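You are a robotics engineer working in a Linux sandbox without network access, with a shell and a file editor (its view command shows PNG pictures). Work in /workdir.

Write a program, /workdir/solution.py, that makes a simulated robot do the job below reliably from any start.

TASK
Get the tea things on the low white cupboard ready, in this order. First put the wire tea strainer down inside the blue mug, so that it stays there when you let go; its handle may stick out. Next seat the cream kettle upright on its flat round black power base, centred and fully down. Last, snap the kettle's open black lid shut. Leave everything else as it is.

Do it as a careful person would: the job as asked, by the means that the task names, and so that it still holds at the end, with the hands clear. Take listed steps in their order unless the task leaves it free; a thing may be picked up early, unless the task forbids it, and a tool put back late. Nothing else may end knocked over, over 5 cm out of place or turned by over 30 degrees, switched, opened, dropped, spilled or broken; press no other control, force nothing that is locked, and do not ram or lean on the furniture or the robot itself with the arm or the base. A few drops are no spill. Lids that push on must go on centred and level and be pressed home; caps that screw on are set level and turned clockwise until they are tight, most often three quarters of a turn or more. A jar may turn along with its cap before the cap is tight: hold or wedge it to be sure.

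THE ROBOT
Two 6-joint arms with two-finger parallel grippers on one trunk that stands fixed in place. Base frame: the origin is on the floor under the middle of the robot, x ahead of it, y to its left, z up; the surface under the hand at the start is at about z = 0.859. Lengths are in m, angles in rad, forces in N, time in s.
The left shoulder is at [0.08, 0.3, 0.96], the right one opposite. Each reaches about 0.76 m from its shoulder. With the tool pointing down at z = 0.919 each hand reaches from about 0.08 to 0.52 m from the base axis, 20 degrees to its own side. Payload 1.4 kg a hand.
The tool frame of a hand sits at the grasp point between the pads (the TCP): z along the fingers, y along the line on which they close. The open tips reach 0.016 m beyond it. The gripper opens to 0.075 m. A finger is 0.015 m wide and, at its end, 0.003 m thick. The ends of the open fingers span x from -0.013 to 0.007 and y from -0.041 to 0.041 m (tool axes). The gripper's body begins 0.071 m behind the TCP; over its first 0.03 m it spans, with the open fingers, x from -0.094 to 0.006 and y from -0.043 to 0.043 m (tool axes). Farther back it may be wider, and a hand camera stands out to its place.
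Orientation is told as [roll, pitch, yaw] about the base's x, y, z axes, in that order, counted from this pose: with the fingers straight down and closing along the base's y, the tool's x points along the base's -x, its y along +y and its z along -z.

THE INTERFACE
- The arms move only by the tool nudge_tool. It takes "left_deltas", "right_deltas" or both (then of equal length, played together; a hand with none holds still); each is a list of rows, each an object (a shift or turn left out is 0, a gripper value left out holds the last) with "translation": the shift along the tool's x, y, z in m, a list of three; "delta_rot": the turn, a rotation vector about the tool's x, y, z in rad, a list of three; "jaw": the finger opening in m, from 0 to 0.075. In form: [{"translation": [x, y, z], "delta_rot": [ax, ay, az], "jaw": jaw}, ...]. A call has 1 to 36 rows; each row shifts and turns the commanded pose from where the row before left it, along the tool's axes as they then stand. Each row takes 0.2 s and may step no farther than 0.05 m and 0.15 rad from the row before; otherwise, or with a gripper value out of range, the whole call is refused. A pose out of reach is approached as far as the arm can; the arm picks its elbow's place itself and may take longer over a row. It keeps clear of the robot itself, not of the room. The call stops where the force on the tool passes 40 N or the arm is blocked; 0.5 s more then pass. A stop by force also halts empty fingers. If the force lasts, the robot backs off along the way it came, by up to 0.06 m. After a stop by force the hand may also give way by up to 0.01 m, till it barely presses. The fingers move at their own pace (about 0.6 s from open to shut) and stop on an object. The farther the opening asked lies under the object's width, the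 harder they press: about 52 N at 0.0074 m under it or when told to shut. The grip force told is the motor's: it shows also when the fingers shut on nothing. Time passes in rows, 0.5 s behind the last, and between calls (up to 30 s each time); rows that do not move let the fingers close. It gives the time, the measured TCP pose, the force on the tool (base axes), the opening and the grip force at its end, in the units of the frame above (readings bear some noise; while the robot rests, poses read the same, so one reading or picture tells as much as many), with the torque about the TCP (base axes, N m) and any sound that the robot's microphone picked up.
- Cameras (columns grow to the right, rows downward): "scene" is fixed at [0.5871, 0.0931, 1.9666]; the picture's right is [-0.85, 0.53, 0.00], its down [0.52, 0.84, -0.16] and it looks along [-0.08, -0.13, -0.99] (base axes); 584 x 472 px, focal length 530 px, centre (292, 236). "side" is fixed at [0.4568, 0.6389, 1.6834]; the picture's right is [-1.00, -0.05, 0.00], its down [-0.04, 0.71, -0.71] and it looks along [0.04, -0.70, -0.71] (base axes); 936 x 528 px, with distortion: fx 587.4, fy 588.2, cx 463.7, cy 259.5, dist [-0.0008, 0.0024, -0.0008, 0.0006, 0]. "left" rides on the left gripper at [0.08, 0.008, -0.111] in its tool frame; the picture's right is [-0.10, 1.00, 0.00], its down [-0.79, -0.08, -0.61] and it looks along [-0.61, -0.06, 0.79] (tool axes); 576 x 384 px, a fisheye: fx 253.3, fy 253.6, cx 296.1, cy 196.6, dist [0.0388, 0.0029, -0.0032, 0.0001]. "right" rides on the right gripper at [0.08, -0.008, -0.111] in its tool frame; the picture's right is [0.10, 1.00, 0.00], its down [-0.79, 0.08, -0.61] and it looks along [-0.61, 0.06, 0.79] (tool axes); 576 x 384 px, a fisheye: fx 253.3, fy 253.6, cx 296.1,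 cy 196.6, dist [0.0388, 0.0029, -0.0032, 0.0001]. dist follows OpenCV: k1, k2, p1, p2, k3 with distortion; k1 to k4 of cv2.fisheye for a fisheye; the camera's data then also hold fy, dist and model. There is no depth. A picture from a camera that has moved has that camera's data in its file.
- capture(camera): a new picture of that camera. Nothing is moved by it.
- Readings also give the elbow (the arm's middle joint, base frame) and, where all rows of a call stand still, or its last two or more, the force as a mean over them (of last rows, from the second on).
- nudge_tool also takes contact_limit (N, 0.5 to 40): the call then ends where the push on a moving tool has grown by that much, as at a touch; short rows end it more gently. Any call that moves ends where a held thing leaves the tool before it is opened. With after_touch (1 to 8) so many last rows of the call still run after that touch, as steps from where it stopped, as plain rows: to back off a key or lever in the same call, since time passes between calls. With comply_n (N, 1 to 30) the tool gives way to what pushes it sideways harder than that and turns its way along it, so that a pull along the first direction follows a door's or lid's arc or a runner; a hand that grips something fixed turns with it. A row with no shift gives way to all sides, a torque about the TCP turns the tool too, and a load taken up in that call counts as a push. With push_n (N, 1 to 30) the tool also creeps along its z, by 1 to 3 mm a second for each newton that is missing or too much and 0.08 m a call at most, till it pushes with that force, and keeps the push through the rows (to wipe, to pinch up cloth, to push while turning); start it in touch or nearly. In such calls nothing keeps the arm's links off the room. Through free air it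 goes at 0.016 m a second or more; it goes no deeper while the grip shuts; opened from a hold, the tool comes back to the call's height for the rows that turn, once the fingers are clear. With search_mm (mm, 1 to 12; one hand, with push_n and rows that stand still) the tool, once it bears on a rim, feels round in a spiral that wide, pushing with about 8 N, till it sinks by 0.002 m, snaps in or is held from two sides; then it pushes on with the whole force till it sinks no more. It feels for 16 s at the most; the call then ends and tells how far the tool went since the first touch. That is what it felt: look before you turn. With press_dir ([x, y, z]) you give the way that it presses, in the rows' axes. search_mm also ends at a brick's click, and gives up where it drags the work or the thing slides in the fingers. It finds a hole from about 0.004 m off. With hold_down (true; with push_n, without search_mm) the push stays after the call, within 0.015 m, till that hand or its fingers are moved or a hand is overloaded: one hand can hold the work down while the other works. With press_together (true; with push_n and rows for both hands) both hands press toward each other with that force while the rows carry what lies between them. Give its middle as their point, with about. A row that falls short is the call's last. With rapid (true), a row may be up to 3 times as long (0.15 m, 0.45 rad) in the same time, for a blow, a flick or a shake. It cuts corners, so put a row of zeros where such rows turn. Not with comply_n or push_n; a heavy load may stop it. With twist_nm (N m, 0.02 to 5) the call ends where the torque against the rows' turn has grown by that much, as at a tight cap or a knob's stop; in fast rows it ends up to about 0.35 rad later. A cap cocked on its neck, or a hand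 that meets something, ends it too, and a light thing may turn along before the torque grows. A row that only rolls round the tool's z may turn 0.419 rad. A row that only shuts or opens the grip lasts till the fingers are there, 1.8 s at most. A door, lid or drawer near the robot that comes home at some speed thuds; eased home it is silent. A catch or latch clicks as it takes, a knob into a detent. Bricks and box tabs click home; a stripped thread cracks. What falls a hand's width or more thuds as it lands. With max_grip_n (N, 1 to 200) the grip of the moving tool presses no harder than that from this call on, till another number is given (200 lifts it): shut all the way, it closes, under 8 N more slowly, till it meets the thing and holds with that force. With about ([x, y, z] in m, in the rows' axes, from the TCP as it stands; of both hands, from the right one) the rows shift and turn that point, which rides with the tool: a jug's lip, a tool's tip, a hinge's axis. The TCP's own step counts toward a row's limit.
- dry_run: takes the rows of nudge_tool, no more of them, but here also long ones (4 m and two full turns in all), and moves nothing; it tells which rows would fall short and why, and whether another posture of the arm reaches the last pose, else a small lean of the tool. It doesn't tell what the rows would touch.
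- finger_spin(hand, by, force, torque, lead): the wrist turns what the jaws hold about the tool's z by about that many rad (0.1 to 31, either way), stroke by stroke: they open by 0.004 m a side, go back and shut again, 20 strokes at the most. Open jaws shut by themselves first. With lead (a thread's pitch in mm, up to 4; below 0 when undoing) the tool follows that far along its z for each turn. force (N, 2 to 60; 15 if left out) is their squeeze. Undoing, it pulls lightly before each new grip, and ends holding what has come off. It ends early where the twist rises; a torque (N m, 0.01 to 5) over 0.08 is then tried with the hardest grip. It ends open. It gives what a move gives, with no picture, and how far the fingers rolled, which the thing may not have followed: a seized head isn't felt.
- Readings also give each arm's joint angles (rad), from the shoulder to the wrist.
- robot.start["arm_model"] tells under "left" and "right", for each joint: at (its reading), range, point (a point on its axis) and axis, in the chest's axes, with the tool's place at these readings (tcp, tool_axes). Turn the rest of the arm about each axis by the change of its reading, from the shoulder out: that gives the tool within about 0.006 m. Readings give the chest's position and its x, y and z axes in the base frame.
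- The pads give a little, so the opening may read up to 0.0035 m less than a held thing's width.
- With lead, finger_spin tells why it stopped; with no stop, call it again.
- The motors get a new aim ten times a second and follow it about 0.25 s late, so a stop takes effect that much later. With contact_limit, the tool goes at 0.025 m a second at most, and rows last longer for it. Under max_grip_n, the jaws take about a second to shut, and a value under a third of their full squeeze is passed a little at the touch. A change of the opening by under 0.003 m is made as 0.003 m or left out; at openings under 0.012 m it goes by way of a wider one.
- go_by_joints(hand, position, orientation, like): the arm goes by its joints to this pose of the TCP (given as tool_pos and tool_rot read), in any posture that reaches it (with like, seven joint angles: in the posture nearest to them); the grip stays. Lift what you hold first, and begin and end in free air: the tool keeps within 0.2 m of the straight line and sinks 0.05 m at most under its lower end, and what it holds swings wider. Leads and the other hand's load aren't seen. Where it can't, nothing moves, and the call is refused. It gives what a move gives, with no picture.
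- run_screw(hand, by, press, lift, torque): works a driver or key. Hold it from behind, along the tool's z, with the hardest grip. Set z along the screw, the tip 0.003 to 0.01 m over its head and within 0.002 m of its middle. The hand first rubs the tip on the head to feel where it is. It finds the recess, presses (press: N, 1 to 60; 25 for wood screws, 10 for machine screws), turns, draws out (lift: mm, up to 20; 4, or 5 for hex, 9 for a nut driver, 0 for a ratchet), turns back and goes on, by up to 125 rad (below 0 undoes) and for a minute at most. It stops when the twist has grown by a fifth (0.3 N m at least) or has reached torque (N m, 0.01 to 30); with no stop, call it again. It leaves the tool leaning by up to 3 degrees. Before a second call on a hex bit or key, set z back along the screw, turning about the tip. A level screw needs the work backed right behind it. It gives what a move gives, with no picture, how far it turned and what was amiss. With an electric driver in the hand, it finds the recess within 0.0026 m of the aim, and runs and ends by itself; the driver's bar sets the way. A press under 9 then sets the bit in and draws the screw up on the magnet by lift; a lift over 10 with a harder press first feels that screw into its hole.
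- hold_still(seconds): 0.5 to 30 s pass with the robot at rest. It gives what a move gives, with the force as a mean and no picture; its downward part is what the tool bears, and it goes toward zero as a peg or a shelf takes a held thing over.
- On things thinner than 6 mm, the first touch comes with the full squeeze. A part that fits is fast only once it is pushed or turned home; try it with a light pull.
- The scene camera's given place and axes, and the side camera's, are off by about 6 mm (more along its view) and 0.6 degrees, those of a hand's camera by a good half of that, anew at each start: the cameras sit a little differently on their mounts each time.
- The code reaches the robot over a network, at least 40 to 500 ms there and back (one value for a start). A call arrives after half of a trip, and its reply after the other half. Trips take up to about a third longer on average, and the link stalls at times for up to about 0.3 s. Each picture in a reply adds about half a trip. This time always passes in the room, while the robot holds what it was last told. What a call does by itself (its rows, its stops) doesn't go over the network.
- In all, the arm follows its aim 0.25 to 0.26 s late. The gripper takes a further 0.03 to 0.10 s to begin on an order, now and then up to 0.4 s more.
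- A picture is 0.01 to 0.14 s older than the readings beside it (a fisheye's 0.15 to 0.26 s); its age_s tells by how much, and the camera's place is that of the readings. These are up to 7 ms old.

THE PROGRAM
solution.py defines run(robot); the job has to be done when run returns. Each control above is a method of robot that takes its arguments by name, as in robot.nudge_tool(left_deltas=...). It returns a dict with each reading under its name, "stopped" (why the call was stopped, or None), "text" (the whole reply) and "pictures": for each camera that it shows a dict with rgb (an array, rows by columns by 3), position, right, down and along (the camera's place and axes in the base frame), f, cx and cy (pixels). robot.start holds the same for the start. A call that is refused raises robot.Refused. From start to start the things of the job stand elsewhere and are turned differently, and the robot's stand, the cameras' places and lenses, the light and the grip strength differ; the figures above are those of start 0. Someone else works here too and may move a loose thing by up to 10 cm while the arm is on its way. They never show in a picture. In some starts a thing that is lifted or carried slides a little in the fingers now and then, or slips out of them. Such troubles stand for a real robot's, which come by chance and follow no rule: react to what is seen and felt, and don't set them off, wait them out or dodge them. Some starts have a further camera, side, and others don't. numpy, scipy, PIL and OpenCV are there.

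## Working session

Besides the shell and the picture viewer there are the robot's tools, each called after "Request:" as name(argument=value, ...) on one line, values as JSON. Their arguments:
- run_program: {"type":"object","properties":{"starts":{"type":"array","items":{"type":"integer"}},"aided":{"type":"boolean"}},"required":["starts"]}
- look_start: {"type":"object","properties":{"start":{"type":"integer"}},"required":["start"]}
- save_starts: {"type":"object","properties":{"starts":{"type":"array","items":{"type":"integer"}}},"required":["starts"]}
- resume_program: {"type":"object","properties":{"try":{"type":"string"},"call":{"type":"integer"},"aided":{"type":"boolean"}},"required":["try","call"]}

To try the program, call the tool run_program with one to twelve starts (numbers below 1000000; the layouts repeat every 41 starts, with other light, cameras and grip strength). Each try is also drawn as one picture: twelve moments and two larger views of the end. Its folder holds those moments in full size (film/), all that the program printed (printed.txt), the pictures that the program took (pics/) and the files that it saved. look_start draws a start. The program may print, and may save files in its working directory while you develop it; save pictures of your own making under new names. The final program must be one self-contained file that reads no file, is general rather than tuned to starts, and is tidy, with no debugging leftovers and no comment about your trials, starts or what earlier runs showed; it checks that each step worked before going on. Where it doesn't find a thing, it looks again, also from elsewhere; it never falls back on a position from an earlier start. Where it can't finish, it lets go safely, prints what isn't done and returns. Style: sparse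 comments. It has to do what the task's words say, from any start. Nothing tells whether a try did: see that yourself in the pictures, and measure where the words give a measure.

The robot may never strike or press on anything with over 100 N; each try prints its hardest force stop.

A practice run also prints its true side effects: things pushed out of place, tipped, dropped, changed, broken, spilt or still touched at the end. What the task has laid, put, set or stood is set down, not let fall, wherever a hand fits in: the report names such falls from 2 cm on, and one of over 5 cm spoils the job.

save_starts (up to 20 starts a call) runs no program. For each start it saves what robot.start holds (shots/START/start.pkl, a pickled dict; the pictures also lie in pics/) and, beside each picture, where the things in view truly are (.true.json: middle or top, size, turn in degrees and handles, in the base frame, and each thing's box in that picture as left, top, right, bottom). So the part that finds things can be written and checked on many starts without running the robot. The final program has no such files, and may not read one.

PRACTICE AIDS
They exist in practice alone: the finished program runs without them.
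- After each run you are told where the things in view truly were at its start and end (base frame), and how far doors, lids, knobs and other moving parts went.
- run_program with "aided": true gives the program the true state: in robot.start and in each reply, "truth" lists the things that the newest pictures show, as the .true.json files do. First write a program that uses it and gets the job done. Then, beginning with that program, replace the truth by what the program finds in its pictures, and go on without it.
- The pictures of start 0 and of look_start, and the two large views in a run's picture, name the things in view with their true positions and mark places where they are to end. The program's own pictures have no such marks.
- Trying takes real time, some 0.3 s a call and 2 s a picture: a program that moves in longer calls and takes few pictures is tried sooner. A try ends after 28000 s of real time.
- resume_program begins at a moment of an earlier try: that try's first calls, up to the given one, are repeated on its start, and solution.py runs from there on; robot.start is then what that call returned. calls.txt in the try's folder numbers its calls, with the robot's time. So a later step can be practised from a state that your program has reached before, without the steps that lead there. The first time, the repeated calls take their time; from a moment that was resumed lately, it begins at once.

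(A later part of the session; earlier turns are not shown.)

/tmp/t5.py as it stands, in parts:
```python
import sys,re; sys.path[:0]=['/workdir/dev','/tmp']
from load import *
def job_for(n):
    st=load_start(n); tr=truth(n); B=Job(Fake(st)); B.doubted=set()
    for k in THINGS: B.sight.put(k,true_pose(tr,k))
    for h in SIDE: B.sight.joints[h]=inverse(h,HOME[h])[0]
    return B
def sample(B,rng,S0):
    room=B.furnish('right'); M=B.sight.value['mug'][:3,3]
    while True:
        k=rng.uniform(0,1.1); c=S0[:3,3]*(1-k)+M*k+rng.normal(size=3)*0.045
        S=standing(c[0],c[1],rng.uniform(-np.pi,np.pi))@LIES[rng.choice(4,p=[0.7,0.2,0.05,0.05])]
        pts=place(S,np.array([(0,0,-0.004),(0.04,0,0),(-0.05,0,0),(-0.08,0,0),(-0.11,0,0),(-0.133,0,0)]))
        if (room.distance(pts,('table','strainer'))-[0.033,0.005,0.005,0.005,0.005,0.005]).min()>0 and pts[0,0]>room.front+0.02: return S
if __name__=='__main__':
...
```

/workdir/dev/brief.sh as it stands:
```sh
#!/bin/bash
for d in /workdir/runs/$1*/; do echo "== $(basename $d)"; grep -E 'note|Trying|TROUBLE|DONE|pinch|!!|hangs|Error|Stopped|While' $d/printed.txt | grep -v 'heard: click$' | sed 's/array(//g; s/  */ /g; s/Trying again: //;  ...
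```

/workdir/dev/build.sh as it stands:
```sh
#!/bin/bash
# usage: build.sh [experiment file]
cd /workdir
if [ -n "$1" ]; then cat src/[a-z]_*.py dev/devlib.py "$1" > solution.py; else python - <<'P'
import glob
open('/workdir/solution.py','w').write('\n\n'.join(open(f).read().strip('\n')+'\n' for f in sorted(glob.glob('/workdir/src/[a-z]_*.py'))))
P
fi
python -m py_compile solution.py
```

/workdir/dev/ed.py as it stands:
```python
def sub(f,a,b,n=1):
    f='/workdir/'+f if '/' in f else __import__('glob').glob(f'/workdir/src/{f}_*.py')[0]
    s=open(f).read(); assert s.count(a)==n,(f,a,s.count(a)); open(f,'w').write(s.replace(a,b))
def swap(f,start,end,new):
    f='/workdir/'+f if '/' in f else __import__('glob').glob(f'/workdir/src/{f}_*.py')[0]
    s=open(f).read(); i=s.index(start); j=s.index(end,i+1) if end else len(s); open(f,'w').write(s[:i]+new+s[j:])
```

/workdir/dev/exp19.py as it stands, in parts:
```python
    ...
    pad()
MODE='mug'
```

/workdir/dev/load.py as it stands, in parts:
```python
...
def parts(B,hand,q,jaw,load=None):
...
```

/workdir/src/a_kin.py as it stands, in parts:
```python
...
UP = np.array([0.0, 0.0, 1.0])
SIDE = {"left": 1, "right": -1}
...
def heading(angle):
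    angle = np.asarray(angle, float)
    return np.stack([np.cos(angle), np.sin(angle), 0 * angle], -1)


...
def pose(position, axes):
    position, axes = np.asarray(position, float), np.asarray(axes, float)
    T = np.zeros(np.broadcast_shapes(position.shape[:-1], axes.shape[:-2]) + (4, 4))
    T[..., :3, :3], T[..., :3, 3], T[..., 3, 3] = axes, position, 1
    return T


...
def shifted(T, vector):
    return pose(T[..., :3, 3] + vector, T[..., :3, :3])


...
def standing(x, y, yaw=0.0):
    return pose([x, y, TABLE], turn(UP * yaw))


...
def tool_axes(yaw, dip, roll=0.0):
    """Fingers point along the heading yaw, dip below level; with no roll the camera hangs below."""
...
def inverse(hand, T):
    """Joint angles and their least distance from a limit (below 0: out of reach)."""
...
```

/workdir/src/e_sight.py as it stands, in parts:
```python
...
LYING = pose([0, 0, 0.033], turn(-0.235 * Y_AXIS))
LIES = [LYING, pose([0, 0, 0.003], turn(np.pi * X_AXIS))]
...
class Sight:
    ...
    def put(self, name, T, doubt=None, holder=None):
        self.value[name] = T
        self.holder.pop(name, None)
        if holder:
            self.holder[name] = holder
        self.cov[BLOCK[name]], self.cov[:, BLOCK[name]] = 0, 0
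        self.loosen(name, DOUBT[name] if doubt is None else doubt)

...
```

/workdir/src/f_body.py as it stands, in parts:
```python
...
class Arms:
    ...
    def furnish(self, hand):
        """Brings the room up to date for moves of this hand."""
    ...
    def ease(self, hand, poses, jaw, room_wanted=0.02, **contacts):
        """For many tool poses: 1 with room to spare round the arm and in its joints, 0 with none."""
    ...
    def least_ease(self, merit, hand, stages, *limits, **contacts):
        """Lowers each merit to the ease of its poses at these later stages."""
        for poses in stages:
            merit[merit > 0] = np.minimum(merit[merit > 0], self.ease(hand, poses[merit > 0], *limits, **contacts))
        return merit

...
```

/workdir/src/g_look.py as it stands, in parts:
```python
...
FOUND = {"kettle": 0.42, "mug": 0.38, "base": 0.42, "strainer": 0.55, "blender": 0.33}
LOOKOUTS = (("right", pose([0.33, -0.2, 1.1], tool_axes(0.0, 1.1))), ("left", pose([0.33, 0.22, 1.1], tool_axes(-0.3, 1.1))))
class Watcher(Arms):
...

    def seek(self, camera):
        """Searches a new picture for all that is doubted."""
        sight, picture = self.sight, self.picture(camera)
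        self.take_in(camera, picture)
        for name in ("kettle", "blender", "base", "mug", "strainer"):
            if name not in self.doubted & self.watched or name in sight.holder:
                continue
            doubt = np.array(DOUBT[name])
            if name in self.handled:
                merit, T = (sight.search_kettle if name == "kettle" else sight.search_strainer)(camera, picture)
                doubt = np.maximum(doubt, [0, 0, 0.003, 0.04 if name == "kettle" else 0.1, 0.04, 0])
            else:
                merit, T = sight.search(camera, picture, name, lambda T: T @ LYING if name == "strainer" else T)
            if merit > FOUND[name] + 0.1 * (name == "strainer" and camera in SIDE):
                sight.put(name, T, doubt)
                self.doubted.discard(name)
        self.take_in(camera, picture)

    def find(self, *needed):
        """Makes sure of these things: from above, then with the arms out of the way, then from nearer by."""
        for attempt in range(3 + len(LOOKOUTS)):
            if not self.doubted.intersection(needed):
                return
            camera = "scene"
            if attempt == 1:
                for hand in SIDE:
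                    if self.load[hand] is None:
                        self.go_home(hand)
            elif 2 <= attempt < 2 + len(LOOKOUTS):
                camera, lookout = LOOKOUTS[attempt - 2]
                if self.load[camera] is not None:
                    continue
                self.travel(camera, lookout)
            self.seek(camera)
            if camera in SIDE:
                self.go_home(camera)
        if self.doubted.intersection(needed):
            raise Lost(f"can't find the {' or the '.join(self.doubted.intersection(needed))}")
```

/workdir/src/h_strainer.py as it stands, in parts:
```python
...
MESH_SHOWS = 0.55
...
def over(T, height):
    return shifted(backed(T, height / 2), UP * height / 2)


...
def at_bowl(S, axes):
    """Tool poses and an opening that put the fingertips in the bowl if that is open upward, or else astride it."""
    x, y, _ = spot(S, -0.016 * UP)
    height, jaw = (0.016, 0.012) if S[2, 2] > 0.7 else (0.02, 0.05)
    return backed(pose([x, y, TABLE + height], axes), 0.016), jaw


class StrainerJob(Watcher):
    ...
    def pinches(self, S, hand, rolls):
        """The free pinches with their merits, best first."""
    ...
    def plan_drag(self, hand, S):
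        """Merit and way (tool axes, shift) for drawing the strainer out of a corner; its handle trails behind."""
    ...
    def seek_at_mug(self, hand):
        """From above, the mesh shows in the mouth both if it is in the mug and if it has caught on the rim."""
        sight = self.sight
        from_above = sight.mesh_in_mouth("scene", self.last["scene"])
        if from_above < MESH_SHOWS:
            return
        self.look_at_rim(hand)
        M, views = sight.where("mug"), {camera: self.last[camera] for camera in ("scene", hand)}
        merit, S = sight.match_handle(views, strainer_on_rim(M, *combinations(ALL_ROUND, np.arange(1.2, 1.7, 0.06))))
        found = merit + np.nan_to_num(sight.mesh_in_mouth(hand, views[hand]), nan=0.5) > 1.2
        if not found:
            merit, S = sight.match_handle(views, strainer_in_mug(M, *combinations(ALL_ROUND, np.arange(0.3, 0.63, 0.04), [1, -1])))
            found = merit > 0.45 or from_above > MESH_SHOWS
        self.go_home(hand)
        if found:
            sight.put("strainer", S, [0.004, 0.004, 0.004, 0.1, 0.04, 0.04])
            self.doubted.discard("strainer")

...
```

View /tmp/m1.png

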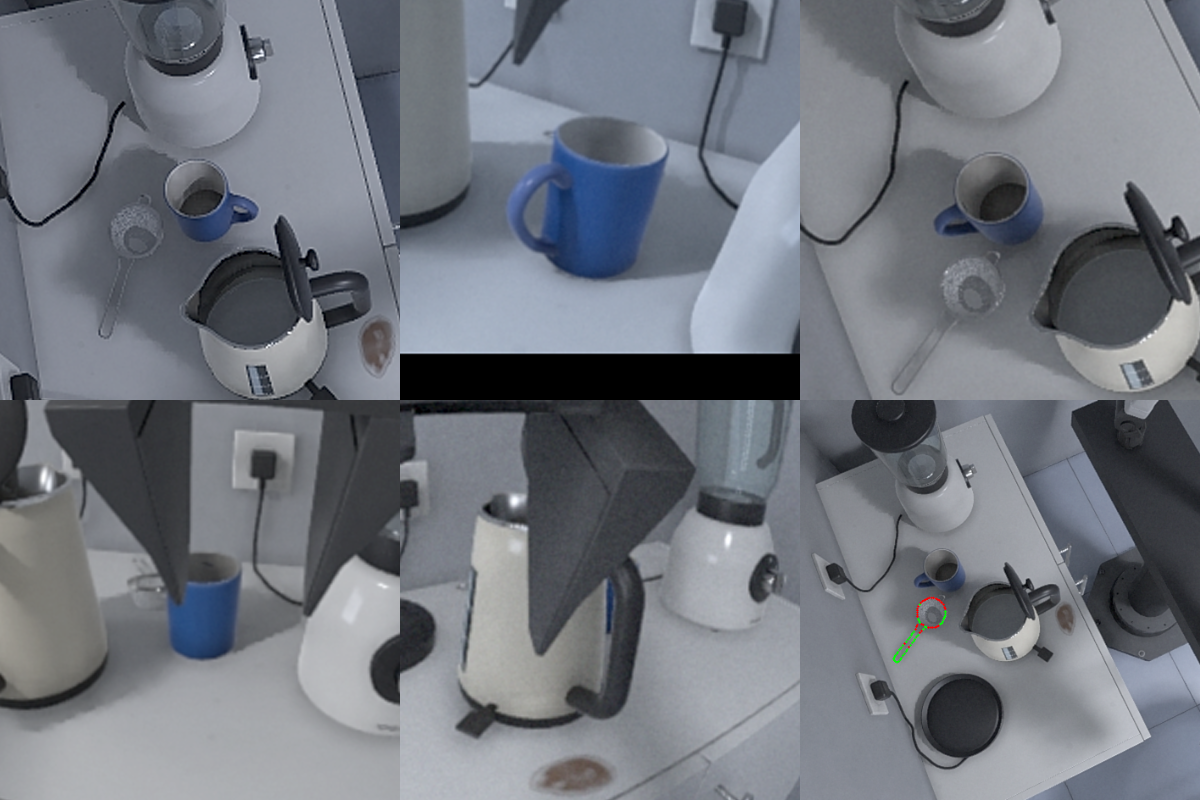

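```bash
cd /workdir; export OMP_NUM_THREADS=1; python - <<'P'
import sys; sys.path.insert(0,'dev')
from ed import *
sub('h','found = merit > 0.45 or from_above > MESH_SHOWS','found = merit + np.nan_to_num(from_above, nan=0.7) > 1.2')
sub('g','''    def seek(self, camera):
''','''    def seek(self, camera, strictness=1.0):
''')
sub('g','if merit > FOUND[name] + 0.1 * (name == "strainer" and camera in SIDE):','if merit > strictness * FOUND[name] + 0.1 * (name == "strainer" and camera in SIDE):')
sub('g','''            self.seek(camera)
            if camera in SIDE:''','''            self.seek(camera, 1.0 if attempt < 2 + len(LOOKOUTS) else 0.8)
            if camera in SIDE:''')
P
cat > /tmp/t9.py <<'P'
import sys,re; sys.path[:0]=['/workdir/dev','/tmp']
from t5 import *
for n,tr in ((2,(0.731,-0.059,np.radians(-154))),(7,(0.705,-0.061,np.radians(-120)))):
  for lie in LIES[:2]:
    B=job_for(n); S=standing(*tr)@pose([0.045,0,0],np.eye(3))@lie; B.sight.put('strainer',S)
    for hand in SIDE:
        room=B.furnish(hand); yaw,dip,roll=B.rng.uniform([-np.pi,0.5,-1.5],[np.pi,1.57,1.5],(20000,3)).T
        axes=tool_axes(yaw,dip,roll+np.pi*B.rng.integers(2,size=len(roll))); tools,jaw=at_bowl(S,axes)
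        m=B.least_ease(np.ones(len(tools)),hand,(tools,over(tools,0.07)),jaw,0.012,touch=('table',),skip=('strainer',)); i=m.argmax()
        d=B.plan_drag(hand,S)
        print(n,S[:3,3].round(3),hand,'pinch',[round(p[0],2) for p in B.pinches(S,hand,[0,np.pi])[:1]],'bowl',round(m[i],2),(m>0).sum(),np.round([yaw[i],dip[i],roll[i]],2),'drag',round(d[0],2),None if d[1] is None else d[1][1].round(2))
P
python /tmp/t9.py
```

```text
2 [ 0.691 -0.079  0.893] left pinch [] bowl -0.02 0 [-0.39  0.55 -0.77] drag -1.0 None
2 [ 0.691 -0.079  0.893] right pinch [] bowl -0.01 0 [0.69 0.54 1.29] drag -1.0 None
2 [ 0.691 -0.079  0.863] left pinch [] bowl -0.0 0 [-0.47  0.57 -1.  ] drag -1.0 None
2 [ 0.691 -0.079  0.863] right pinch [] bowl -0.0 0 [ 0.35  0.57 -1.03] drag -1.0 None
7 [ 0.682 -0.1    0.893] left pinch [] bowl -0.02 0 [-0.55  0.53 -1.04] drag -1.0 None
7 [ 0.682 -0.1    0.893] right pinch [] bowl -0.01 0 [ 0.44  0.71 -0.92] drag -1.0 None
7 [ 0.682 -0.1    0.863] left pinch [] bowl -0.02 0 [-0.13  0.58  1.37] drag -1.0 None
7 [ 0.682 -0.1    0.863] right pinch [] bowl -0.0 0 [-0.45  0.74  1.39] drag -1.0 None
```

```bash
cd /workdir; export OMP_NUM_THREADS=1; cat > /tmp/t9.py <<'P'
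import sys,re; sys.path[:0]=['/workdir/dev','/tmp']
from t5 import *
for n,tr in ((2,(0.731,-0.059,np.radians(-154))),(7,(0.705,-0.061,np.radians(-120)))):
    B=job_for(n); S=standing(*tr)@pose([0.045,0,0],np.eye(3))@LYING; B.sight.put('strainer',S)
    for hand in SIDE:
        room=B.furnish(hand); yaw,dip,roll,a=B.rng.uniform([-1.3,0.3,-np.pi,-np.pi],[1.3,1.3,np.pi,np.pi],(30000,4)).T
        tools,jaw=at_bowl(S,tool_axes(yaw,dip,roll))
        for off,up in ((0,0),(0.015,0.007)):
            T=shifted(tools,off*heading(a)+up*UP)
            m=B.ease(hand,T,0.0,0.012,touch=('table',),skip=('strainer',)); i=m.argmax(); q,mar=inverse(hand,T[i])
            print(n,hand,off,round(m[i],2),(m>0).sum(),np.round([yaw[i],dip[i],roll[i],a[i]],2),q.round(2),round(float(mar),2),parts(B,hand,q,0.0))
P
python /tmp/t9.py; grep -n "Q_LOW" src/a_kin.py | head -2
```

```text
2 left 0 -0.0 0 [-1.04  0.61  1.38  0.67] [-0.49  1.35  0.4   0.51 -0.44  1.72] -0.0 {'room': (0.052, 0.0), 'table': 0.013, 'kettle': (-0.087, 9.0), 'kettle handle': (-0.011, 8.0), 'kettle lid': (-0.012, 8.0), 'strainer': (-0.021, 37.0)}
2 left 0.015 -0.0 0 [-0.52  0.56  0.25  3.07] [-0.58  1.31  0.4   0.42  0.05  0.22] -0.0 {'room': (0.055, 0.0), 'table': 0.001, 'kettle': (-0.063, 9.0), 'kettle handle': (-0.037, 7.0), 'kettle lid': (-0.043, 8.0), 'mug': (0.02, 19.0), 'strainer': (-0.018, 37.0)}
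2 right 0 -0.0 0 [ 0.63  0.44 -1.92 -0.53] [ 0.32  0.88  1.59 -0.44  0.29 -2.06] -0.0 {'room': (0.104, 0.0), 'table': -0.007, 'kettle': (-0.008, 16.0), 'mug': (-0.038, 24.0), 'strainer': (-0.023, 29.0)}
2 right 0.015 -0.0 0 [-0.39  0.38 -2.57  0.86] [ 0.6   1.3   0.8   0.1  -0.89 -2.06] -0.0 {'room': (0.056, 0.0), 'table': -0.033, 'kettle': (-0.095, 10.0), 'kettle handle': (0.0, 9.0), 'strainer': (-0.018, 29.0)}
7 left 0 -0.0 0 [-1.14  0.38  0.6  -1.65] [-0.47  1.39  0.4   0.25 -0.61  0.88] -0.0 {'room': (0.046, 0.0), 'table': -0.023, 'kettle': (-0.094, 8.0), 'kettle handle': (-0.03, 7.0), 'kettle lid': (0.001, 7.0), 'mug': (-0.006, 16.0), 'strainer': (-0.022, 37.0)}
7 left 0.015 -0.0 0 [-1.05  0.38  1.84 -2.78] [-0.52  1.14  1.08 -0.21 -0.49  2.06] -0.0 {'room': (0.076, 0.0), 'table': -0.003, 'kettle': (-0.065, 9.0), 'kettle handle': (-0.034, 6.0), 'kettle lid': (0.029, 7.0), 'mug': (-0.013, 18.0), 'strainer': (-0.02, 37.0)}
7 right 0 -0.0 0 [0.44 0.94 2.24 0.62] [0.21 0.97 1.01 0.54 0.13 2.06] -0.0 {'room': (0.096, 0.0), 'table': 0.013, 'mug': (-0.032, 22.0), 'strainer': (-0.022, 37.0), 'blender': (-0.022, 8.0)}
7 right 0.015 -0.0 0 [ 0.51  0.4  -1.97 -1.47] [ 0.29  0.83  1.72 -0.58  0.21 -2.06] -0.0 {'room': (0.109, 0.0), 'table': -0.008, 'mug': (-0.044, 19.0), 'strainer': (-0.022, 28.0), 'blender': (-0.037, 15.0)}
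88:Q_LOW = np.array([-2.0, -1.53, 0.40, -1.535, -1.535, -2.059])
131:    return q, np.minimum(q - Q_LOW, Q_HIGH - q).min(-1)
```

```bash
cd /workdir; cp -r src keep/src_053; sed -i "s/^MODE='mug'/MODE='path'/" dev/exp19.py; dev/build.sh dev/exp19.py
```

```text
(no output)
```

Request:
run_program(starts=[9,10,11,13,14,17,18,19], aided=true)

```text
start 9: the program ran to its end; ended at 1147 s after 204 calls; force stops 0; side effects: none; picture: runs/054_start9/film.png
truly, at the start (base frame, m): tea strainer middle [0.365, -0.188, 0.884], turned -86.0 degrees; mug top [0.556, -0.069, 0.867], turned -12.0 degrees; kettle middle [0.469, 0.07, 0.958], turned -180.0 degrees; kettle base top [0.563, 0.301, 0.877], turned -129.0 degrees; kettle lid middle [0.447, 0.069, 1.116], turned to 81.9 degrees (shut 0.0, open 82.0); kettle switch middle [0.445, 0.167, 0.882], turned to -0.0 degrees (shut 0.0, open 14.0); blender speed dial middle [0.427, -0.29, 0.945], turned to 0.0 degrees (shut 0.0, open 120.0); kettle base middle [0.563, 0.301, 0.871], turned -129.0 degrees; right cupboard door middle [0.317, -0.244, 0.67], turned to 0.0 degrees (shut 0.0, open 108.0); blender middle [0.52, -0.29, 0.935], turned -90.0 degrees; left cupboard door middle [0.317, 0.204, 0.67], turned to 0.0 degrees (shut 0.0, open 108.0); blender jug middle [0.52, -0.315, 1.113], turned -90.0 degrees; mug middle [0.574, -0.073, 0.907], turned -12.0 degrees; kettle base cord middle [0.719, 0.143, 0.889]; blender lid middle [0.52, -0.29, 1.222], turned -90.0 degrees; blender cord middle [0.712, -0.19, 0.889]
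truly, at the end (base frame, m): tea strainer middle [0.532, -0.013, 0.884], turned -149.0 degrees; mug top [0.556, -0.069, 0.867], turned -12.0 degrees; kettle middle [0.469, 0.07, 0.958], turned -180.0 degrees; kettle base top [0.563, 0.301, 0.877], turned -129.0 degrees; kettle lid middle [0.447, 0.069, 1.116], turned to 81.9 degrees (shut 0.0, open 82.0); blender speed dial middle [0.427, -0.29, 0.945], turned to 0.0 degrees (shut 0.0, open 120.0); blender jug middle [0.52, -0.315, 1.113], turned -90.0 degrees; blender lid middle [0.52, -0.29, 1.222], turned -90.0 degrees; blender middle [0.52, -0.29, 0.935], turned -90.0 degrees; kettle switch middle [0.445, 0.167, 0.882], turned to 0.0 degrees (shut 0.0, open 14.0); kettle base middle [0.563, 0.301, 0.871], turned -129.0 degrees
truly, parts that move: kettle lid turns from 0 (shut) to 82 (open) degrees: 81.9 at the start, 81.9 to 81.9 on the way, 81.9 at the end; kettle switch turns from 0 (shut) to 14 (open) degrees: -0 at the start, -0 to -0 on the way, 0 at the end; blender speed dial turns from 0 (shut) to 120 (open) degrees: 0 at the start, 0 to 0 on the way, 0 at the end; right cupboard door turns from 0 (shut) to 108 (open) degrees: 0 at the start, 0 to 0 on the way, 0 at the end; left cupboard door turns from 0 (shut) to 108 (open) degrees: 0 at the start, 0 to 0 on the way, 0 at the end
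                                                                                                                                                                                                                                                                                                                                                                                                                                                                                                                                                                                                                                                                                                                                                                                                                                                                                                                                                                                                                                                                                                                                                                                                                                                                                                                                                                                                                                                                                                                                                                                                                                                                                                                                                                                                                                                                                                                                                                                                                                                                                                                                                                                                                                                                                                                                                                                                                                                                                                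                                                                                                  .

start 10: the program ran to its end; ended at 177 s after 80 calls; force stops 0; side effects: none; picture: runs/054_start10/film.png
truly, at the start (base frame, m): tea strainer middle [0.48, -0.277, 0.884], turned 95.0 degrees; mug top [0.602, -0.197, 0.867], turned -3.0 degrees; kettle middle [0.565, 0.018, 0.958], turned -179.0 degrees; kettle base top [0.745, 0.144, 0.877], turned 152.0 degrees; kettle lid middle [0.543, 0.017, 1.116], turned to 82.0 degrees (shut 0.0, open 82.0); kettle switch middle [0.54, 0.114, 0.882], turned to 0.0 degrees (shut 0.0, open 14.0); left cupboard door middle [0.417, 0.154, 0.67], turned to 0.0 degrees (shut 0.0, open 108.0); blender speed dial middle [0.527, -0.34, 0.945], turned to 0.0 degrees (shut 0.0, open 120.0); right cupboard door middle [0.417, -0.294, 0.67], turned to 0.0 degrees (shut 0.0, open 108.0); blender middle [0.62, -0.34, 0.935], turned -90.0 degrees; kettle base middle [0.745, 0.144, 0.872], turned 152.0 degrees; blender jug middle [0.62, -0.365, 1.113], turned -90.0 degrees; mug middle [0.62, -0.198, 0.907], turned -3.0 degrees
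truly, at the end (base frame, m): tea strainer middle [0.619, -0.201, 0.951], turned 165.0 degrees; mug top [0.602, -0.197, 0.867], turned -3.0 degrees; kettle middle [0.565, 0.018, 0.958], turned -179.0 degrees; kettle base top [0.745, 0.144, 0.877], turned 152.0 degrees; kettle lid middle [0.543, 0.017, 1.116], turned to 82.0 degrees (shut 0.0, open 82.0); blender speed dial middle [0.527, -0.34, 0.945], turned to 0.6 degrees (shut 0.0, open 120.0); blender jug middle [0.62, -0.365, 1.113], turned -90.0 degrees; blender lid middle [0.62, -0.34, 1.222], turned -90.0 degrees; blender middle [0.62, -0.34, 0.935], turned -90.0 degrees; mug middle [0.62, -0.198, 0.907], turned -3.0 degrees
truly, parts that move: kettle lid turns from 0 (shut) to 82 (open) degrees: 82 at the start, 82 to 82 on the way, 82 at the end; kettle switch turns from 0 (shut) to 14 (open) degrees: 0 at the start, 0 to 0 on the way, 0 at the end; left cupboard door turns from 0 (shut) to 108 (open) degrees: 0 at the start, 0 to 0 on the way, 0 at the end; blender speed dial turns from 0 (shut) to 120 (open) degrees: 0 at the start, 0 to 0.6 on the way, 0.6 at the end; right cupboard door turns from 0 (shut) to 108 (open) degrees: 0 at the start, 0 to 0 on the way, 0 at the end
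                                                                                                                                                                                                                                                                                                                                                                                                                                                                                                                                                                                                                                                                                                                                                                                                                                                                                                                                                                                                                                                                                                                                                                                                                                                                                                                                                                                                                                                                                                                                                                                                                                                                                                                                                                                                                                                                                                                                                                                                                                                                                                                                                                                                                                                                                                                                                                                                                                                                                                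                                                                                                  .

start 11: the program ran to its end; ended at 413 s after 93 calls; force stops 0; side effects: none; picture: runs/054_start11/film.png
truly, at the start (base frame, m): tea strainer middle [0.44, -0.18, 0.884], turned -90.0 degrees; mug top [0.611, -0.189, 0.867], turned 98.0 degrees; kettle middle [0.516, 0.019, 0.958], turned -180.0 degrees; kettle base top [0.692, 0.142, 0.877], turned 108.0 degrees; kettle lid middle [0.494, 0.018, 1.116], turned to 82.0 degrees (shut 0.0, open 82.0); blender speed dial middle [0.477, -0.34, 0.945], turned to 0.0 degrees (shut 0.0, open 120.0); kettle switch middle [0.492, 0.115, 0.882], turned to 0.0 degrees (shut 0.0, open 14.0); right cupboard door middle [0.367, -0.294, 0.67], turned to 0.0 degrees (shut 0.0, open 108.0); left cupboard door middle [0.367, 0.154, 0.67], turned to 0.0 degrees (shut 0.0, open 108.0); blender middle [0.57, -0.34, 0.935], turned -90.0 degrees; mug middle [0.608, -0.171, 0.907], turned 98.0 degrees; kettle base middle [0.692, 0.142, 0.871], turned 108.0 degrees; blender jug middle [0.57, -0.365, 1.113], turned -90.0 degrees; kettle base cord middle [0.701, 0.053, 0.905]; blender lid middle [0.57, -0.34, 1.222], turned -90.0 degrees
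truly, at the end (base frame, m): tea strainer middle [0.716, -0.247, 0.866], turned -131.0 degrees; mug top [0.611, -0.189, 0.867], turned 98.0 degrees; kettle middle [0.516, 0.019, 0.958], turned -180.0 degrees; kettle base top [0.692, 0.142, 0.877], turned 108.0 degrees; kettle lid middle [0.494, 0.018, 1.116], turned to 82.0 degrees (shut 0.0, open 82.0); blender speed dial middle [0.477, -0.34, 0.945], turned to 0.0 degrees (shut 0.0, open 120.0); blender jug middle [0.57, -0.365, 1.113], turned -90.0 degrees; blender lid middle [0.57, -0.34, 1.222], turned -90.0 degrees; blender middle [0.57, -0.34, 0.935], turned -90.0 degrees; kettle switch middle [0.492, 0.115, 0.882], turned to 0.0 degrees (shut 0.0, open 14.0)
truly, parts that move: kettle lid turns from 0 (shut) to 82 (open) degrees: 82 at the start, 82 to 82 on the way, 82 at the end; blender speed dial turns from 0 (shut) to 120 (open) degrees: 0 at the start, 0 to 0 on the way, 0 at the end; kettle switch turns from 0 (shut) to 14 (open) degrees: 0 at the start, 0 to 0 on the way, 0 at the end; right cupboard door turns from 0 (shut) to 108 (open) degrees: 0 at the start, 0 to 0 on the way, 0 at the end; left cupboard door turns from 0 (shut) to 108 (open) degrees: 0 at the start, 0 to 0 on the way, 0 at the end
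                                                                                                                                                                                                                                                                                                                                                                                                                                                                                                                                                                                                                                                                                                                                                                                                                                                                                                                                                                                                                                                                                                                                                                                                                                                                                                                                                                                                                                                                                                                                                                                                                                                                                                                                                                                                                                                                                                                                                                                                                                                                                                                                                                                                                                                                                                                                                                                                                                                                                                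                                                                                                  .

start 13: the program ran to its end; ended at 335 s after 132 calls; force stops 0; side effects: none; picture: runs/054_start13/film.png
truly, at the start (base frame, m): tea strainer middle [0.469, -0.296, 0.884], turned -77.0 degrees; mug top [0.598, -0.23, 0.867], turned 94.0 degrees; kettle middle [0.568, -0.031, 0.958], turned 180.0 degrees; kettle base top [0.725, 0.082, 0.877], turned 161.0 degrees; kettle lid middle [0.546, -0.031, 1.116], turned to 82.0 degrees (shut 0.0, open 82.0); kettle switch middle [0.544, 0.066, 0.882], turned to 0.0 degrees (shut 0.0, open 14.0); blender speed dial middle [0.527, -0.39, 0.945], turned to 0.0 degrees (shut 0.0, open 120.0); left cupboard door middle [0.417, 0.104, 0.67], turned to 0.0 degrees (shut 0.0, open 108.0); right cupboard door middle [0.417, -0.344, 0.67], turned to 0.0 degrees (shut 0.0, open 108.0); blender middle [0.62, -0.39, 0.935], turned -90.0 degrees; blender drive middle [0.62, -0.39, 1.006], turned to 0.0 degrees (shut 0.0, open 180.0); kettle base middle [0.725, 0.082, 0.871], turned 161.0 degrees; blender jug middle [0.62, -0.415, 1.113], turned -90.0 degrees; mug middle [0.597, -0.212, 0.907], turned 94.0 degrees
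truly, at the end (base frame, m): tea strainer middle [0.616, -0.229, 0.952], turned -176.0 degrees; mug top [0.6, -0.23, 0.867], turned 95.0 degrees; kettle middle [0.568, -0.031, 0.958], turned 180.0 degrees; kettle base top [0.725, 0.082, 0.877], turned 161.0 degrees; kettle lid middle [0.546, -0.031, 1.116], turned to 82.0 degrees (shut 0.0, open 82.0); blender speed dial middle [0.527, -0.39, 0.945], turned to 0.0 degrees (shut 0.0, open 120.0); blender jug middle [0.62, -0.415, 1.113], turned -90.0 degrees; blender lid middle [0.62, -0.39, 1.222], turned -90.0 degrees; blender drive middle [0.62, -0.39, 1.006], turned to 0.0 degrees (shut 0.0, open 180.0); blender middle [0.62, -0.39, 0.935], turned -90.0 degrees; mug middle [0.598, -0.212, 0.907], turned 95.0 degrees
truly, parts that move: kettle lid turns from 0 (shut) to 82 (open) degrees: 82 at the start, 82 to 82 on the way, 82 at the end; kettle switch turns from 0 (shut) to 14 (open) degrees: 0 at the start, 0 to 0 on the way, 0 at the end; blender speed dial turns from 0 (shut) to 120 (open) degrees: 0 at the start, 0 to 0 on the way, 0 at the end; left cupboard door turns from 0 (shut) to 108 (open) degrees: 0 at the start, 0 to 0 on the way, 0 at the end; right cupboard door turns from 0 (shut) to 108 (open) degrees: 0 at the start, 0 to 0 on the way, 0 at the end; blender drive turns from 0 (shut) to 180 (open) degrees: 0 at the start, 0 to 0 on the way, 0 at the end
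                                                                                                                                                                                                                                                                                                                                                                                                                                                                                                                                                                                                                                                                                                                                                                                                                                                                                                                                                                                                                                                                                                                                                                                                                                                                                                                                                                                                                                                                                                                                                                                                                                                                                                                                                                                                                                                                                                                                                                                                                                                                                                                                                                                                                                                                                                                                                                                                                                                                                                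                                                                                                  .

start 14: the program ran to its end; ended at 555 s after 212 calls; force stops 0; side effects: none; picture: runs/054_start14/film.png
truly, at the start (base frame, m): tea strainer middle [0.44, -0.18, 0.884], turned -90.0 degrees; mug top [0.554, -0.15, 0.867], turned -105.0 degrees; kettle middle [0.517, 0.019, 0.958], turned 180.0 degrees; kettle base top [0.678, 0.134, 0.877], turned -55.0 degrees; kettle lid middle [0.495, 0.018, 1.116], turned to 82.0 degrees (shut 0.0, open 82.0); blender speed dial middle [0.477, -0.34, 0.945], turned to 0.0 degrees (shut 0.0, open 120.0); kettle switch middle [0.493, 0.115, 0.882], turned to 0.0 degrees (shut 0.0, open 14.0); right cupboard door middle [0.367, -0.294, 0.67], turned to 0.0 degrees (shut 0.0, open 108.0); left cupboard door middle [0.367, 0.154, 0.67], turned to 0.0 degrees (shut 0.0, open 108.0); blender middle [0.57, -0.34, 0.935], turned -90.0 degrees; mug middle [0.549, -0.167, 0.907], turned -105.0 degrees; blender drive middle [0.57, -0.34, 1.006], turned to 0.0 degrees (shut 0.0, open 180.0); kettle base middle [0.678, 0.134, 0.871], turned -55.0 degrees; blender jug middle [0.57, -0.365, 1.113], turned -90.0 degrees; blender lid middle [0.57, -0.34, 1.222], turned -90.0 degrees
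truly, at the end (base frame, m): tea strainer middle [0.584, -0.142, 0.951], turned -166.0 degrees; mug top [0.564, -0.148, 0.867], turned -106.0 degrees; kettle middle [0.517, 0.019, 0.958], turned 180.0 degrees; kettle base top [0.678, 0.134, 0.877], turned -55.0 degrees; kettle lid middle [0.495, 0.018, 1.116], turned to 81.9 degrees (shut 0.0, open 82.0); blender speed dial middle [0.477, -0.34, 0.945], turned to 0.0 degrees (shut 0.0, open 120.0); blender jug middle [0.57, -0.365, 1.113], turned -90.0 degrees; blender lid middle [0.57, -0.34, 1.222], turned -90.0 degrees; blender drive middle [0.57, -0.34, 1.006], turned to 0.0 degrees (shut 0.0, open 180.0); blender middle [0.57, -0.34, 0.935], turned -90.0 degrees; mug middle [0.559, -0.165, 0.907], turned -106.0 degrees; kettle switch middle [0.493, 0.115, 0.882], turned to 0.0 degrees (shut 0.0, open 14.0)
truly, parts that move: kettle lid turns from 0 (shut) to 82 (open) degrees: 82 at the start, 81.9 to 82 on the way, 81.9 at the end; blender speed dial turns from 0 (shut) to 120 (open) degrees: 0 at the start, 0 to 0 on the way, 0 at the end; kettle switch turns from 0 (shut) to 14 (open) degrees: 0 at the start, 0 to 0 on the way, 0 at the end; right cupboard door turns from 0 (shut) to 108 (open) degrees: 0 at the start, 0 to 0 on the way, 0 at the end; left cupboard door turns from 0 (shut) to 108 (open) degrees: 0 at the start, 0 to 0 on the way, 0 at the end; blender drive turns from 0 (shut) to 180 (open) degrees: 0 at the start, 0 to 0 on the way, 0 at the end
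                                                                                                                                                                                                                                                                                                                                                                                                                                                                                                                                                                                                                                                                                                                                                                                                                                                                                                                                                                                                                                                                                                                                                                                                                                                                                                                                                                                                                                                                                                                                                                                                                                                                                                                                                                                                                                                                                                                                                                                                                                                                                                                                                                                                                                                                                                                                                                                                                                                                                                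                                                                                                  .

start 17: the program ran to its end; ended at 430 s after 119 calls; force stops 0; side effects: none; picture: runs/054_start17/film.png
truly, at the start (base frame, m): tea strainer middle [0.421, -0.186, 0.884], turned 80.0 degrees; mug top [0.606, -0.144, 0.867], turned -123.0 degrees; kettle middle [0.519, 0.02, 0.958], turned -180.0 degrees; kettle base top [0.615, 0.273, 0.877], turned -127.0 degrees; kettle lid middle [0.497, 0.019, 1.116], turned to 81.9 degrees (shut 0.0, open 82.0); blender speed dial middle [0.477, -0.34, 0.945], turned to 0.0 degrees (shut 0.0, open 120.0); kettle switch middle [0.495, 0.117, 0.882], turned to -0.0 degrees (shut 0.0, open 14.0); kettle base middle [0.615, 0.273, 0.871], turned -127.0 degrees; right cupboard door middle [0.367, -0.294, 0.67], turned to 0.0 degrees (shut 0.0, open 108.0); left cupboard door middle [0.367, 0.154, 0.67], turned to 0.0 degrees (shut 0.0, open 108.0); blender middle [0.57, -0.34, 0.935], turned -90.0 degrees; mug middle [0.596, -0.159, 0.907], turned -123.0 degrees; blender jug middle [0.57, -0.365, 1.113], turned -90.0 degrees; kettle base cord middle [0.767, 0.106, 0.889]; blender lid middle [0.57, -0.34, 1.222], turned -90.0 degrees
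truly, at the end (base frame, m): tea strainer middle [0.614, -0.217, 0.884], turned -171.0 degrees; mug top [0.612, -0.135, 0.867], turned -121.0 degrees; kettle middle [0.519, 0.02, 0.958], turned -180.0 degrees; kettle base top [0.615, 0.273, 0.877], turned -127.0 degrees; kettle lid middle [0.497, 0.019, 1.116], turned to 81.9 degrees (shut 0.0, open 82.0); blender speed dial middle [0.477, -0.34, 0.945], turned to 0.0 degrees (shut 0.0, open 120.0); blender jug middle [0.57, -0.365, 1.113], turned -90.0 degrees; blender lid middle [0.57, -0.34, 1.222], turned -90.0 degrees; blender middle [0.57, -0.34, 0.935], turned -90.0 degrees; kettle base middle [0.615, 0.273, 0.871], turned -127.0 degrees; kettle switch middle [0.495, 0.117, 0.882], turned to -0.0 degrees (shut 0.0, open 14.0)
truly, parts that move: kettle lid turns from 0 (shut) to 82 (open) degrees: 81.9 at the start, 81.9 to 81.9 on the way, 81.9 at the end; blender speed dial turns from 0 (shut) to 120 (open) degrees: 0 at the start, 0 to 0 on the way, 0 at the end; kettle switch turns from 0 (shut) to 14 (open) degrees: -0 at the start, -0 to -0 on the way, -0 at the end; right cupboard door turns from 0 (shut) to 108 (open) degrees: 0 at the start, 0 to 0 on the way, 0 at the end; left cupboard door turns from 0 (shut) to 108 (open) degrees: 0 at the start, 0 to 0 on the way, 0 at the end
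                                                                                                                                                                                                                                                                                                                                                                                                                                                                                                                                                                                                                                                                                                                                                                                                                                                                                                                                                                                                                                                                                                                                                                                                                                                                                                                                                                                                                                                                                                                                                                                                                                                                                                                                                                                                                                                                                                                                                                                                                                                                                                                                                                                                                                                                                                                                                                                                                                                                                                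                                                                                                  .

start 18: the program ran to its end; ended at 1131 s after 221 calls; force stops 0; side effects: none; picture: runs/054_start18/film.png
truly, at the start (base frame, m): tea strainer middle [0.44, -0.18, 0.884], turned -90.0 degrees; mug top [0.579, -0.184, 0.867], turned 48.0 degrees; kettle middle [0.527, 0.043, 0.958], turned 11.0 degrees; kettle base top [0.672, 0.129, 0.877], turned -83.0 degrees; kettle lid middle [0.548, 0.048, 1.116], turned to 81.9 degrees (shut 0.0, open 82.0); blender speed dial middle [0.477, -0.34, 0.945], turned to 0.0 degrees (shut 0.0, open 120.0); right cupboard door middle [0.367, -0.294, 0.67], turned to 0.0 degrees (shut 0.0, open 108.0); left cupboard door middle [0.367, 0.154, 0.67], turned to 0.0 degrees (shut 0.0, open 108.0); blender middle [0.57, -0.34, 0.935], turned -90.0 degrees; mug middle [0.591, -0.171, 0.907], turned 48.0 degrees; kettle base middle [0.672, 0.129, 0.871], turned -83.0 degrees; blender jug middle [0.57, -0.365, 1.113], turned -90.0 degrees; kettle switch middle [0.569, -0.047, 0.882], turned to -0.0 degrees (shut 0.0, open 14.0); blender lid middle [0.57, -0.34, 1.222], turned -90.0 degrees
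truly, at the end (base frame, m): tea strainer middle [0.573, -0.126, 0.884], turned -170.0 degrees; mug top [0.579, -0.184, 0.867], turned 48.0 degrees; kettle middle [0.527, 0.043, 0.958], turned 11.0 degrees; kettle base top [0.672, 0.129, 0.877], turned -83.0 degrees; kettle lid middle [0.548, 0.048, 1.116], turned to 81.9 degrees (shut 0.0, open 82.0); blender speed dial middle [0.477, -0.34, 0.945], turned to 0.0 degrees (shut 0.0, open 120.0); blender jug middle [0.57, -0.365, 1.113], turned -90.0 degrees; blender lid middle [0.57, -0.34, 1.222], turned -90.0 degrees; blender middle [0.57, -0.34, 0.935], turned -90.0 degrees; mug middle [0.591, -0.171, 0.907], turned 48.0 degrees
truly, parts that move: kettle lid turns from 0 (shut) to 82 (open) degrees: 81.9 at the start, 81.9 to 81.9 on the way, 81.9 at the end; blender speed dial turns from 0 (shut) to 120 (open) degrees: 0 at the start, 0 to 0 on the way, 0 at the end; right cupboard door turns from 0 (shut) to 108 (open) degrees: 0 at the start, 0 to 0 on the way, 0 at the end; left cupboard door turns from 0 (shut) to 108 (open) degrees: 0 at the start, 0 to 0 on the way, 0 at the end; kettle switch turns from 0 (shut) to 14 (open) degrees: -0 at the start, -0 to -0 on the way, -0 at the end
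                                                                                                                                                                                                                                                                                                                                                                                                                                                                                                                                                                                                                                                                                                                                                                                                                                                                                                                                                                                                                                                                                                                                                                                                                                                                                                                                                                                                                                                                                                                                                                                                                                                                                                                                                                                                                                                                                                                                                                                                                                                                                                                                                                                                                                                                                                                                                                                                                                                                                                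                                                                                                  .

start 19: the program ran to its end; ended at 900 s after 242 calls; force stops 0; side effects: none; picture: runs/054_start19/film.png
truly, at the start (base frame, m): tea strainer middle [0.364, -0.14, 0.884], turned -99.0 degrees; mug top [0.508, -0.085, 0.867], turned -131.0 degrees; kettle middle [0.469, 0.07, 0.958], turned -180.0 degrees; kettle base top [0.584, 0.302, 0.877], turned -40.0 degrees; kettle lid middle [0.447, 0.069, 1.116], turned to 81.9 degrees (shut 0.0, open 82.0); blender speed dial middle [0.427, -0.29, 0.945], turned to 0.0 degrees (shut 0.0, open 120.0); kettle switch middle [0.445, 0.167, 0.882], turned to -0.0 degrees (shut 0.0, open 14.0); kettle base middle [0.584, 0.302, 0.871], turned -40.0 degrees; blender middle [0.52, -0.29, 0.935], turned -90.0 degrees; right cupboard door middle [0.317, -0.244, 0.67], turned to 0.0 degrees (shut 0.0, open 108.0); blender drive middle [0.52, -0.29, 1.006], turned to 0.0 degrees (shut 0.0, open 180.0); left cupboard door middle [0.317, 0.204, 0.67], turned to 0.0 degrees (shut 0.0, open 108.0); mug middle [0.496, -0.099, 0.907], turned -131.0 degrees; blender jug middle [0.52, -0.315, 1.113], turned -90.0 degrees; kettle base cord middle [0.72, 0.238, 0.91]; blender lid middle [0.52, -0.29, 1.222], turned -90.0 degrees
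truly, at the end (base frame, m): tea strainer middle [0.434, -0.061, 0.863], turned -163.0 degrees; mug top [0.509, -0.085, 0.867], turned -131.0 degrees; kettle middle [0.469, 0.07, 0.958], turned -180.0 degrees; kettle base top [0.584, 0.302, 0.877], turned -40.0 degrees; kettle lid middle [0.447, 0.07, 1.116], turned to 81.9 degrees (shut 0.0, open 82.0); mug middle [0.497, -0.099, 0.907], turned -131.0 degrees; blender speed dial middle [0.427, -0.29, 0.945], turned to 0.0 degrees (shut 0.0, open 120.0); blender jug middle [0.52, -0.315, 1.113], turned -90.0 degrees; blender lid middle [0.52, -0.29, 1.222], turned -90.0 degrees; blender middle [0.52, -0.29, 0.935], turned -90.0 degrees; kettle switch middle [0.444, 0.167, 0.882], turned to 0.0 degrees (shut 0.0, open 14.0); blender drive middle [0.52, -0.29, 1.006], turned to 0.0 degrees (shut 0.0, open 180.0); right cupboard door middle [0.317, -0.244, 0.67], turned to 0.0 degrees (shut 0.0, open 108.0); left cupboard door middle [0.317, 0.204, 0.67], turned to 0.0 degrees (shut 0.0, open 108.0); blender cord middle [0.712, -0.19, 0.889]; blender plug middle [0.778, -0.15, 1.02], turned -90.0 degrees
truly, parts that move: kettle lid turns from 0 (shut) to 82 (open) degrees: 81.9 at the start, 81.9 to 81.9 on the way, 81.9 at the end; blender speed dial turns from 0 (shut) to 120 (open) degrees: 0 at the start, 0 to 0 on the way, 0 at the end; kettle switch turns from 0 (shut) to 14 (open) degrees: -0 at the start, -0 to -0 on the way, 0 at the end; right cupboard door turns from 0 (shut) to 108 (open) degrees: 0 at the start, 0 to 0 on the way, 0 at the end; blender drive turns from 0 (shut) to 180 (open) degrees: 0 at the start, 0 to 0 on the way, 0 at the end; left cupboard door turns from 0 (shut) to 108 (open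) degrees: 0 at the start, 0 to 0 on the way, 0 at the end
                                                                                                                                                                                                                                                                                                                                                                                                                                                                                                                                                                                                                                                                                                                                                                                                                                                                                                                                                                                                                                                                                                                                                                                                                                                                                                                                                                                                                                                                                                                                                                                                                                                                                                                                                                                                                                                                                                                                                                                                                                                                                                                                                                                                                                                                                                                                                                                                                                     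                                                                                                                                                             .
```

```bash
cd /workdir; dev/brief.sh 054 60 22
```

```text
== 054_start10
 pinch right [ 0.07 1.75 -0.34 3.14]|staged drop.| TRUE judged False [-0.094 -0.175 0.024] 97.0 3| pinch: drag right [ 0.78 0.05 -0.63] [-0.03 0.06 0. ]|the strainer doesn't lie as it seemed to.| TRUE judged False [-0.094 -0.175 0.024] 97.0 3| pinch right [ 0.08 1.45 -0.17 3.14]| TRUE judged True [ 0.017 -0.004 0.091] 165.0 75|DONE
== 054_start11
 pinch right [0.08 1.75 0. 3.14]|staged drop.| TRUE judged False [ 0.105 -0.058 0.006] -131.0 162|the strainer is out of reach.| TRUE judged False [ 0.105 -0.058 0.006] -131.0 162|the strainer is out of reach.| TRUE judged False [ 0.105 -0.058 0.006] -131.0 162|the strainer is out of reach.| TRUE judged False [ 0.105 -0.058 0.006] -131.0 162|the strainer is out of reach.| TRUE judged False [ 0.105 -0.058 0.006] -131.0 162|the strainer is out of reach.| TRUE judged False [ 0.105 -0.058 0.006] -131.0 162|the strainer is out of reach.| TRUE judged False [ 0.105 -0.058 0.006] -131.0 162|the strainer is out of reach.| TRUE judged False [ 0.105 -0.058 0.006] -131.0 162|the strainer is out of reach.| TRUE judged False [ 0.105 -0.058 0.006] -131.0 162|the strainer is out of reach.| TRUE judged False [ 0.105 -0.058 0.006] -131.0 162|the strainer is out of reach.
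== 054_start13
 pinch right [0.08 1.45 0. 3.14]| !! stopped in row 5 (right hand): the held thing left the t|the right hand was stopped: stopped in row 5 (right hand): t| TRUE judged False [-0.113 -0.022 0.024] -91.0 2| pinch right [0.08 1.6 0. 3.14]| !! heard: thud|staged drop.| TRUE judged False [-0.027 0.067 0.024] -141.0 3| pinch: drag left [ 0.67 -0.41 -0.61] [-0.06 0.04 0. ]| TRUE judged False [-0.088 0.091 0.024] -168.0 3| pinch right [0.07 2.35 0. 3.14]|the strainer doesn't lie as it seemed to.| TRUE judged False [-0.088 0.091 0.024] -168.0 3| pinch right [0.07 2.35 0. 3.14]| TRUE judged False [-0.106 0.018 0.024] 109.0 3| pinch right [ 0.07 1.6 -0.17 3.14]| TRUE judged True [0.016 0.001 0.092] -176.0 77|DONE
== 054_start14
 pinch right [0.08 1.75 0. 3.14]| !! heard: thud|staged drop.| TRUE judged False [-0.016 0.069 0.026] -143.0 54| pinch: drag left [ 0.79 -0.05 -0.62] [-0.07 -0.02 -0. ]|the strainer doesn't lie as it seemed to.| TRUE judged False [-0.016 0.069 0.026] -143.0 54| pinch: drag left [ 0.78 0.05 -0.62] [-0.07 -0.02 -0. ]| TRUE judged False [-0.042 0.031 0.024] -137.0 3| pinch: drag left [ 0.74 -0.17 -0.65] [-0.06 -0.04 -0. ]| TRUE judged False [-0.105 -0.004 0.024] -132.0 3| pinch right [0.07 2.2 0. 3.14]|the strainer doesn't lie as it seemed to.| TRUE judged False [-0.105 -0.004 0.024] -132.0 3| pinch right [0.08 2.35 0. 3.14]| !! stopped in row 12 (right hand): the held thing left the |the right hand was stopped: stopped in row 12 (right hand): | TRUE judged False [-0.102 0.082 0.024] -76.0 3| pinch right [0.07 2.35 0.17 3.14]| TRUE judged False [-0.144 -0.021 0.024] -90.0 3| pinch right [0.08 1.75 0. 3.14]| !! stopped in row 4 (right hand): the held thing left the t
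== 054_start17
 pinch right [0.08 1.6 0. 3.14]|the strainer doesn't lie as it seemed to.| pinch right [ 0.07 1.45 -0.34 3.14]| !! stopped in row 5 (right hand): the held thing left the t|the right hand was stopped: stopped in row 5 (right hand): t| TRUE judged False [-0.178 -0.206 0.024] 75.0 3| pinch right [0.08 1.45 0. 3.14]| !! heard: thud|staged drop.| TRUE judged False [-0.016 -0.074 0.024] -173.0 3| pinch: drag right [ 0.7 -0.08 -0.71] [-0.11 -0. -0. ]| TRUE judged False [ 0.002 -0.082 0.024] -171.0 1|the strainer is out of reach.| TRUE judged False [ 0.002 -0.082 0.024] -171.0 1|the strainer is out of reach.| TRUE judged False [ 0.002 -0.082 0.024] -171.0 1|the strainer is out of reach.| TRUE judged False [ 0.002 -0.082 0.024] -171.0 1|the strainer is out of reach.| TRUE judged False [ 0.002 -0.082 0.024] -171.0 1|the strainer is out of reach.| TRUE judged False [ 0.002 -0.082 0.024] -171.0 1
== 054_start18
 pinch right [0.08 1.75 0. 3.14]|the strainer doesn't lie as it seemed to.| pinch right [0.07 1.75 0.17 3.14]| !! heard: thud|staged drop.| TRUE judged False [-0.006 0.058 0.024] -170.0 3| pinch: drag left [ 0.74 -0.27 -0.62] [-0.11 0.03 0. ]|the strainer doesn't lie as it seemed to.| TRUE judged False [-0.006 0.058 0.024] -170.0 3|the strainer is out of reach.| TRUE judged False [-0.006 0.058 0.024] -170.0 3|can't find the strainer.| TRUE judged False [-0.006 0.058 0.024] -170.0 3|the strainer is out of reach.| TRUE judged False [-0.006 0.058 0.024] -170.0 3| pinch right [0.08 1.75 0. 3.14]|the strainer doesn't lie as it seemed to.| TRUE judged False [-0.006 0.058 0.024] -170.0 3|the strainer is out of reach.| TRUE judged False [-0.006 0.058 0.024] -170.0 3|the strainer is out of reach.| TRUE judged False [-0.006 0.058 0.024] -170.0 3
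== 054_start19
 pinch right [0.08 1.75 0. 3.14]| !! heard: thud|staged drop.| TRUE judged False [-0.016 0.059 0.003] -179.0 166| pinch: drag left [ 0.68 0.24 -0.69] [-0.07 -0.02 -0. ]| TRUE judged False [-0.015 0.061 0.003] -180.0 166| pinch: drag left [ 0.76 0.08 -0.65] [-0.07 -0.02 -0. ]| TRUE judged False [-0.044 0.054 0.003] -176.0 166|the strainer is out of reach.| TRUE judged False [-0.044 0.054 0.003] -176.0 166|the strainer is out of reach.| TRUE judged False [-0.044 0.054 0.003] -176.0 166|the strainer is out of reach.| TRUE judged False [-0.044 0.054 0.003] -176.0 166|the strainer is out of reach.| TRUE judged False [-0.044 0.054 0.003] -176.0 166| pinch: drag left [ 0.78 -0.11 -0.61] [-0.04 -0.05 -0. ]|the strainer doesn't lie as it seemed to.| TRUE judged False [-0.044 0.054 0.003] -176.0 166| pinch: drag left [ 0.78 -0.03 -0.62] [-0.04 -0.05 -0. ]| TRUE judged False [-0.065 0.028 0.003] -165.0 166| pinch: drag left [ 0.79 0.11 -0.6 ] [-0.03 0.03 0. ]
== 054_start9
 pinch right [0.08 1.45 0. 3.14]| !! heard: thud|staged drop.| TRUE judged False [-0.024 0.056 0.024] -149.0 4|can't find the strainer.| TRUE judged False [-0.024 0.056 0.024] -149.0 4|the strainer is out of reach.| TRUE judged False [-0.024 0.056 0.024] -149.0 4|the strainer is out of reach.| TRUE judged False [-0.024 0.056 0.024] -149.0 4|the strainer is out of reach.| TRUE judged False [-0.024 0.056 0.024] -149.0 4|the strainer is out of reach.| TRUE judged False [-0.024 0.056 0.024] -149.0 4|the strainer is out of reach.| TRUE judged False [-0.024 0.056 0.024] -149.0 4|the strainer is out of reach.| TRUE judged False [-0.024 0.056 0.024] -149.0 4|the strainer is out of reach.| TRUE judged False [-0.024 0.056 0.024] -149.0 4|the strainer is out of reach.| TRUE judged False [-0.024 0.056 0.024] -149.0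 4
```

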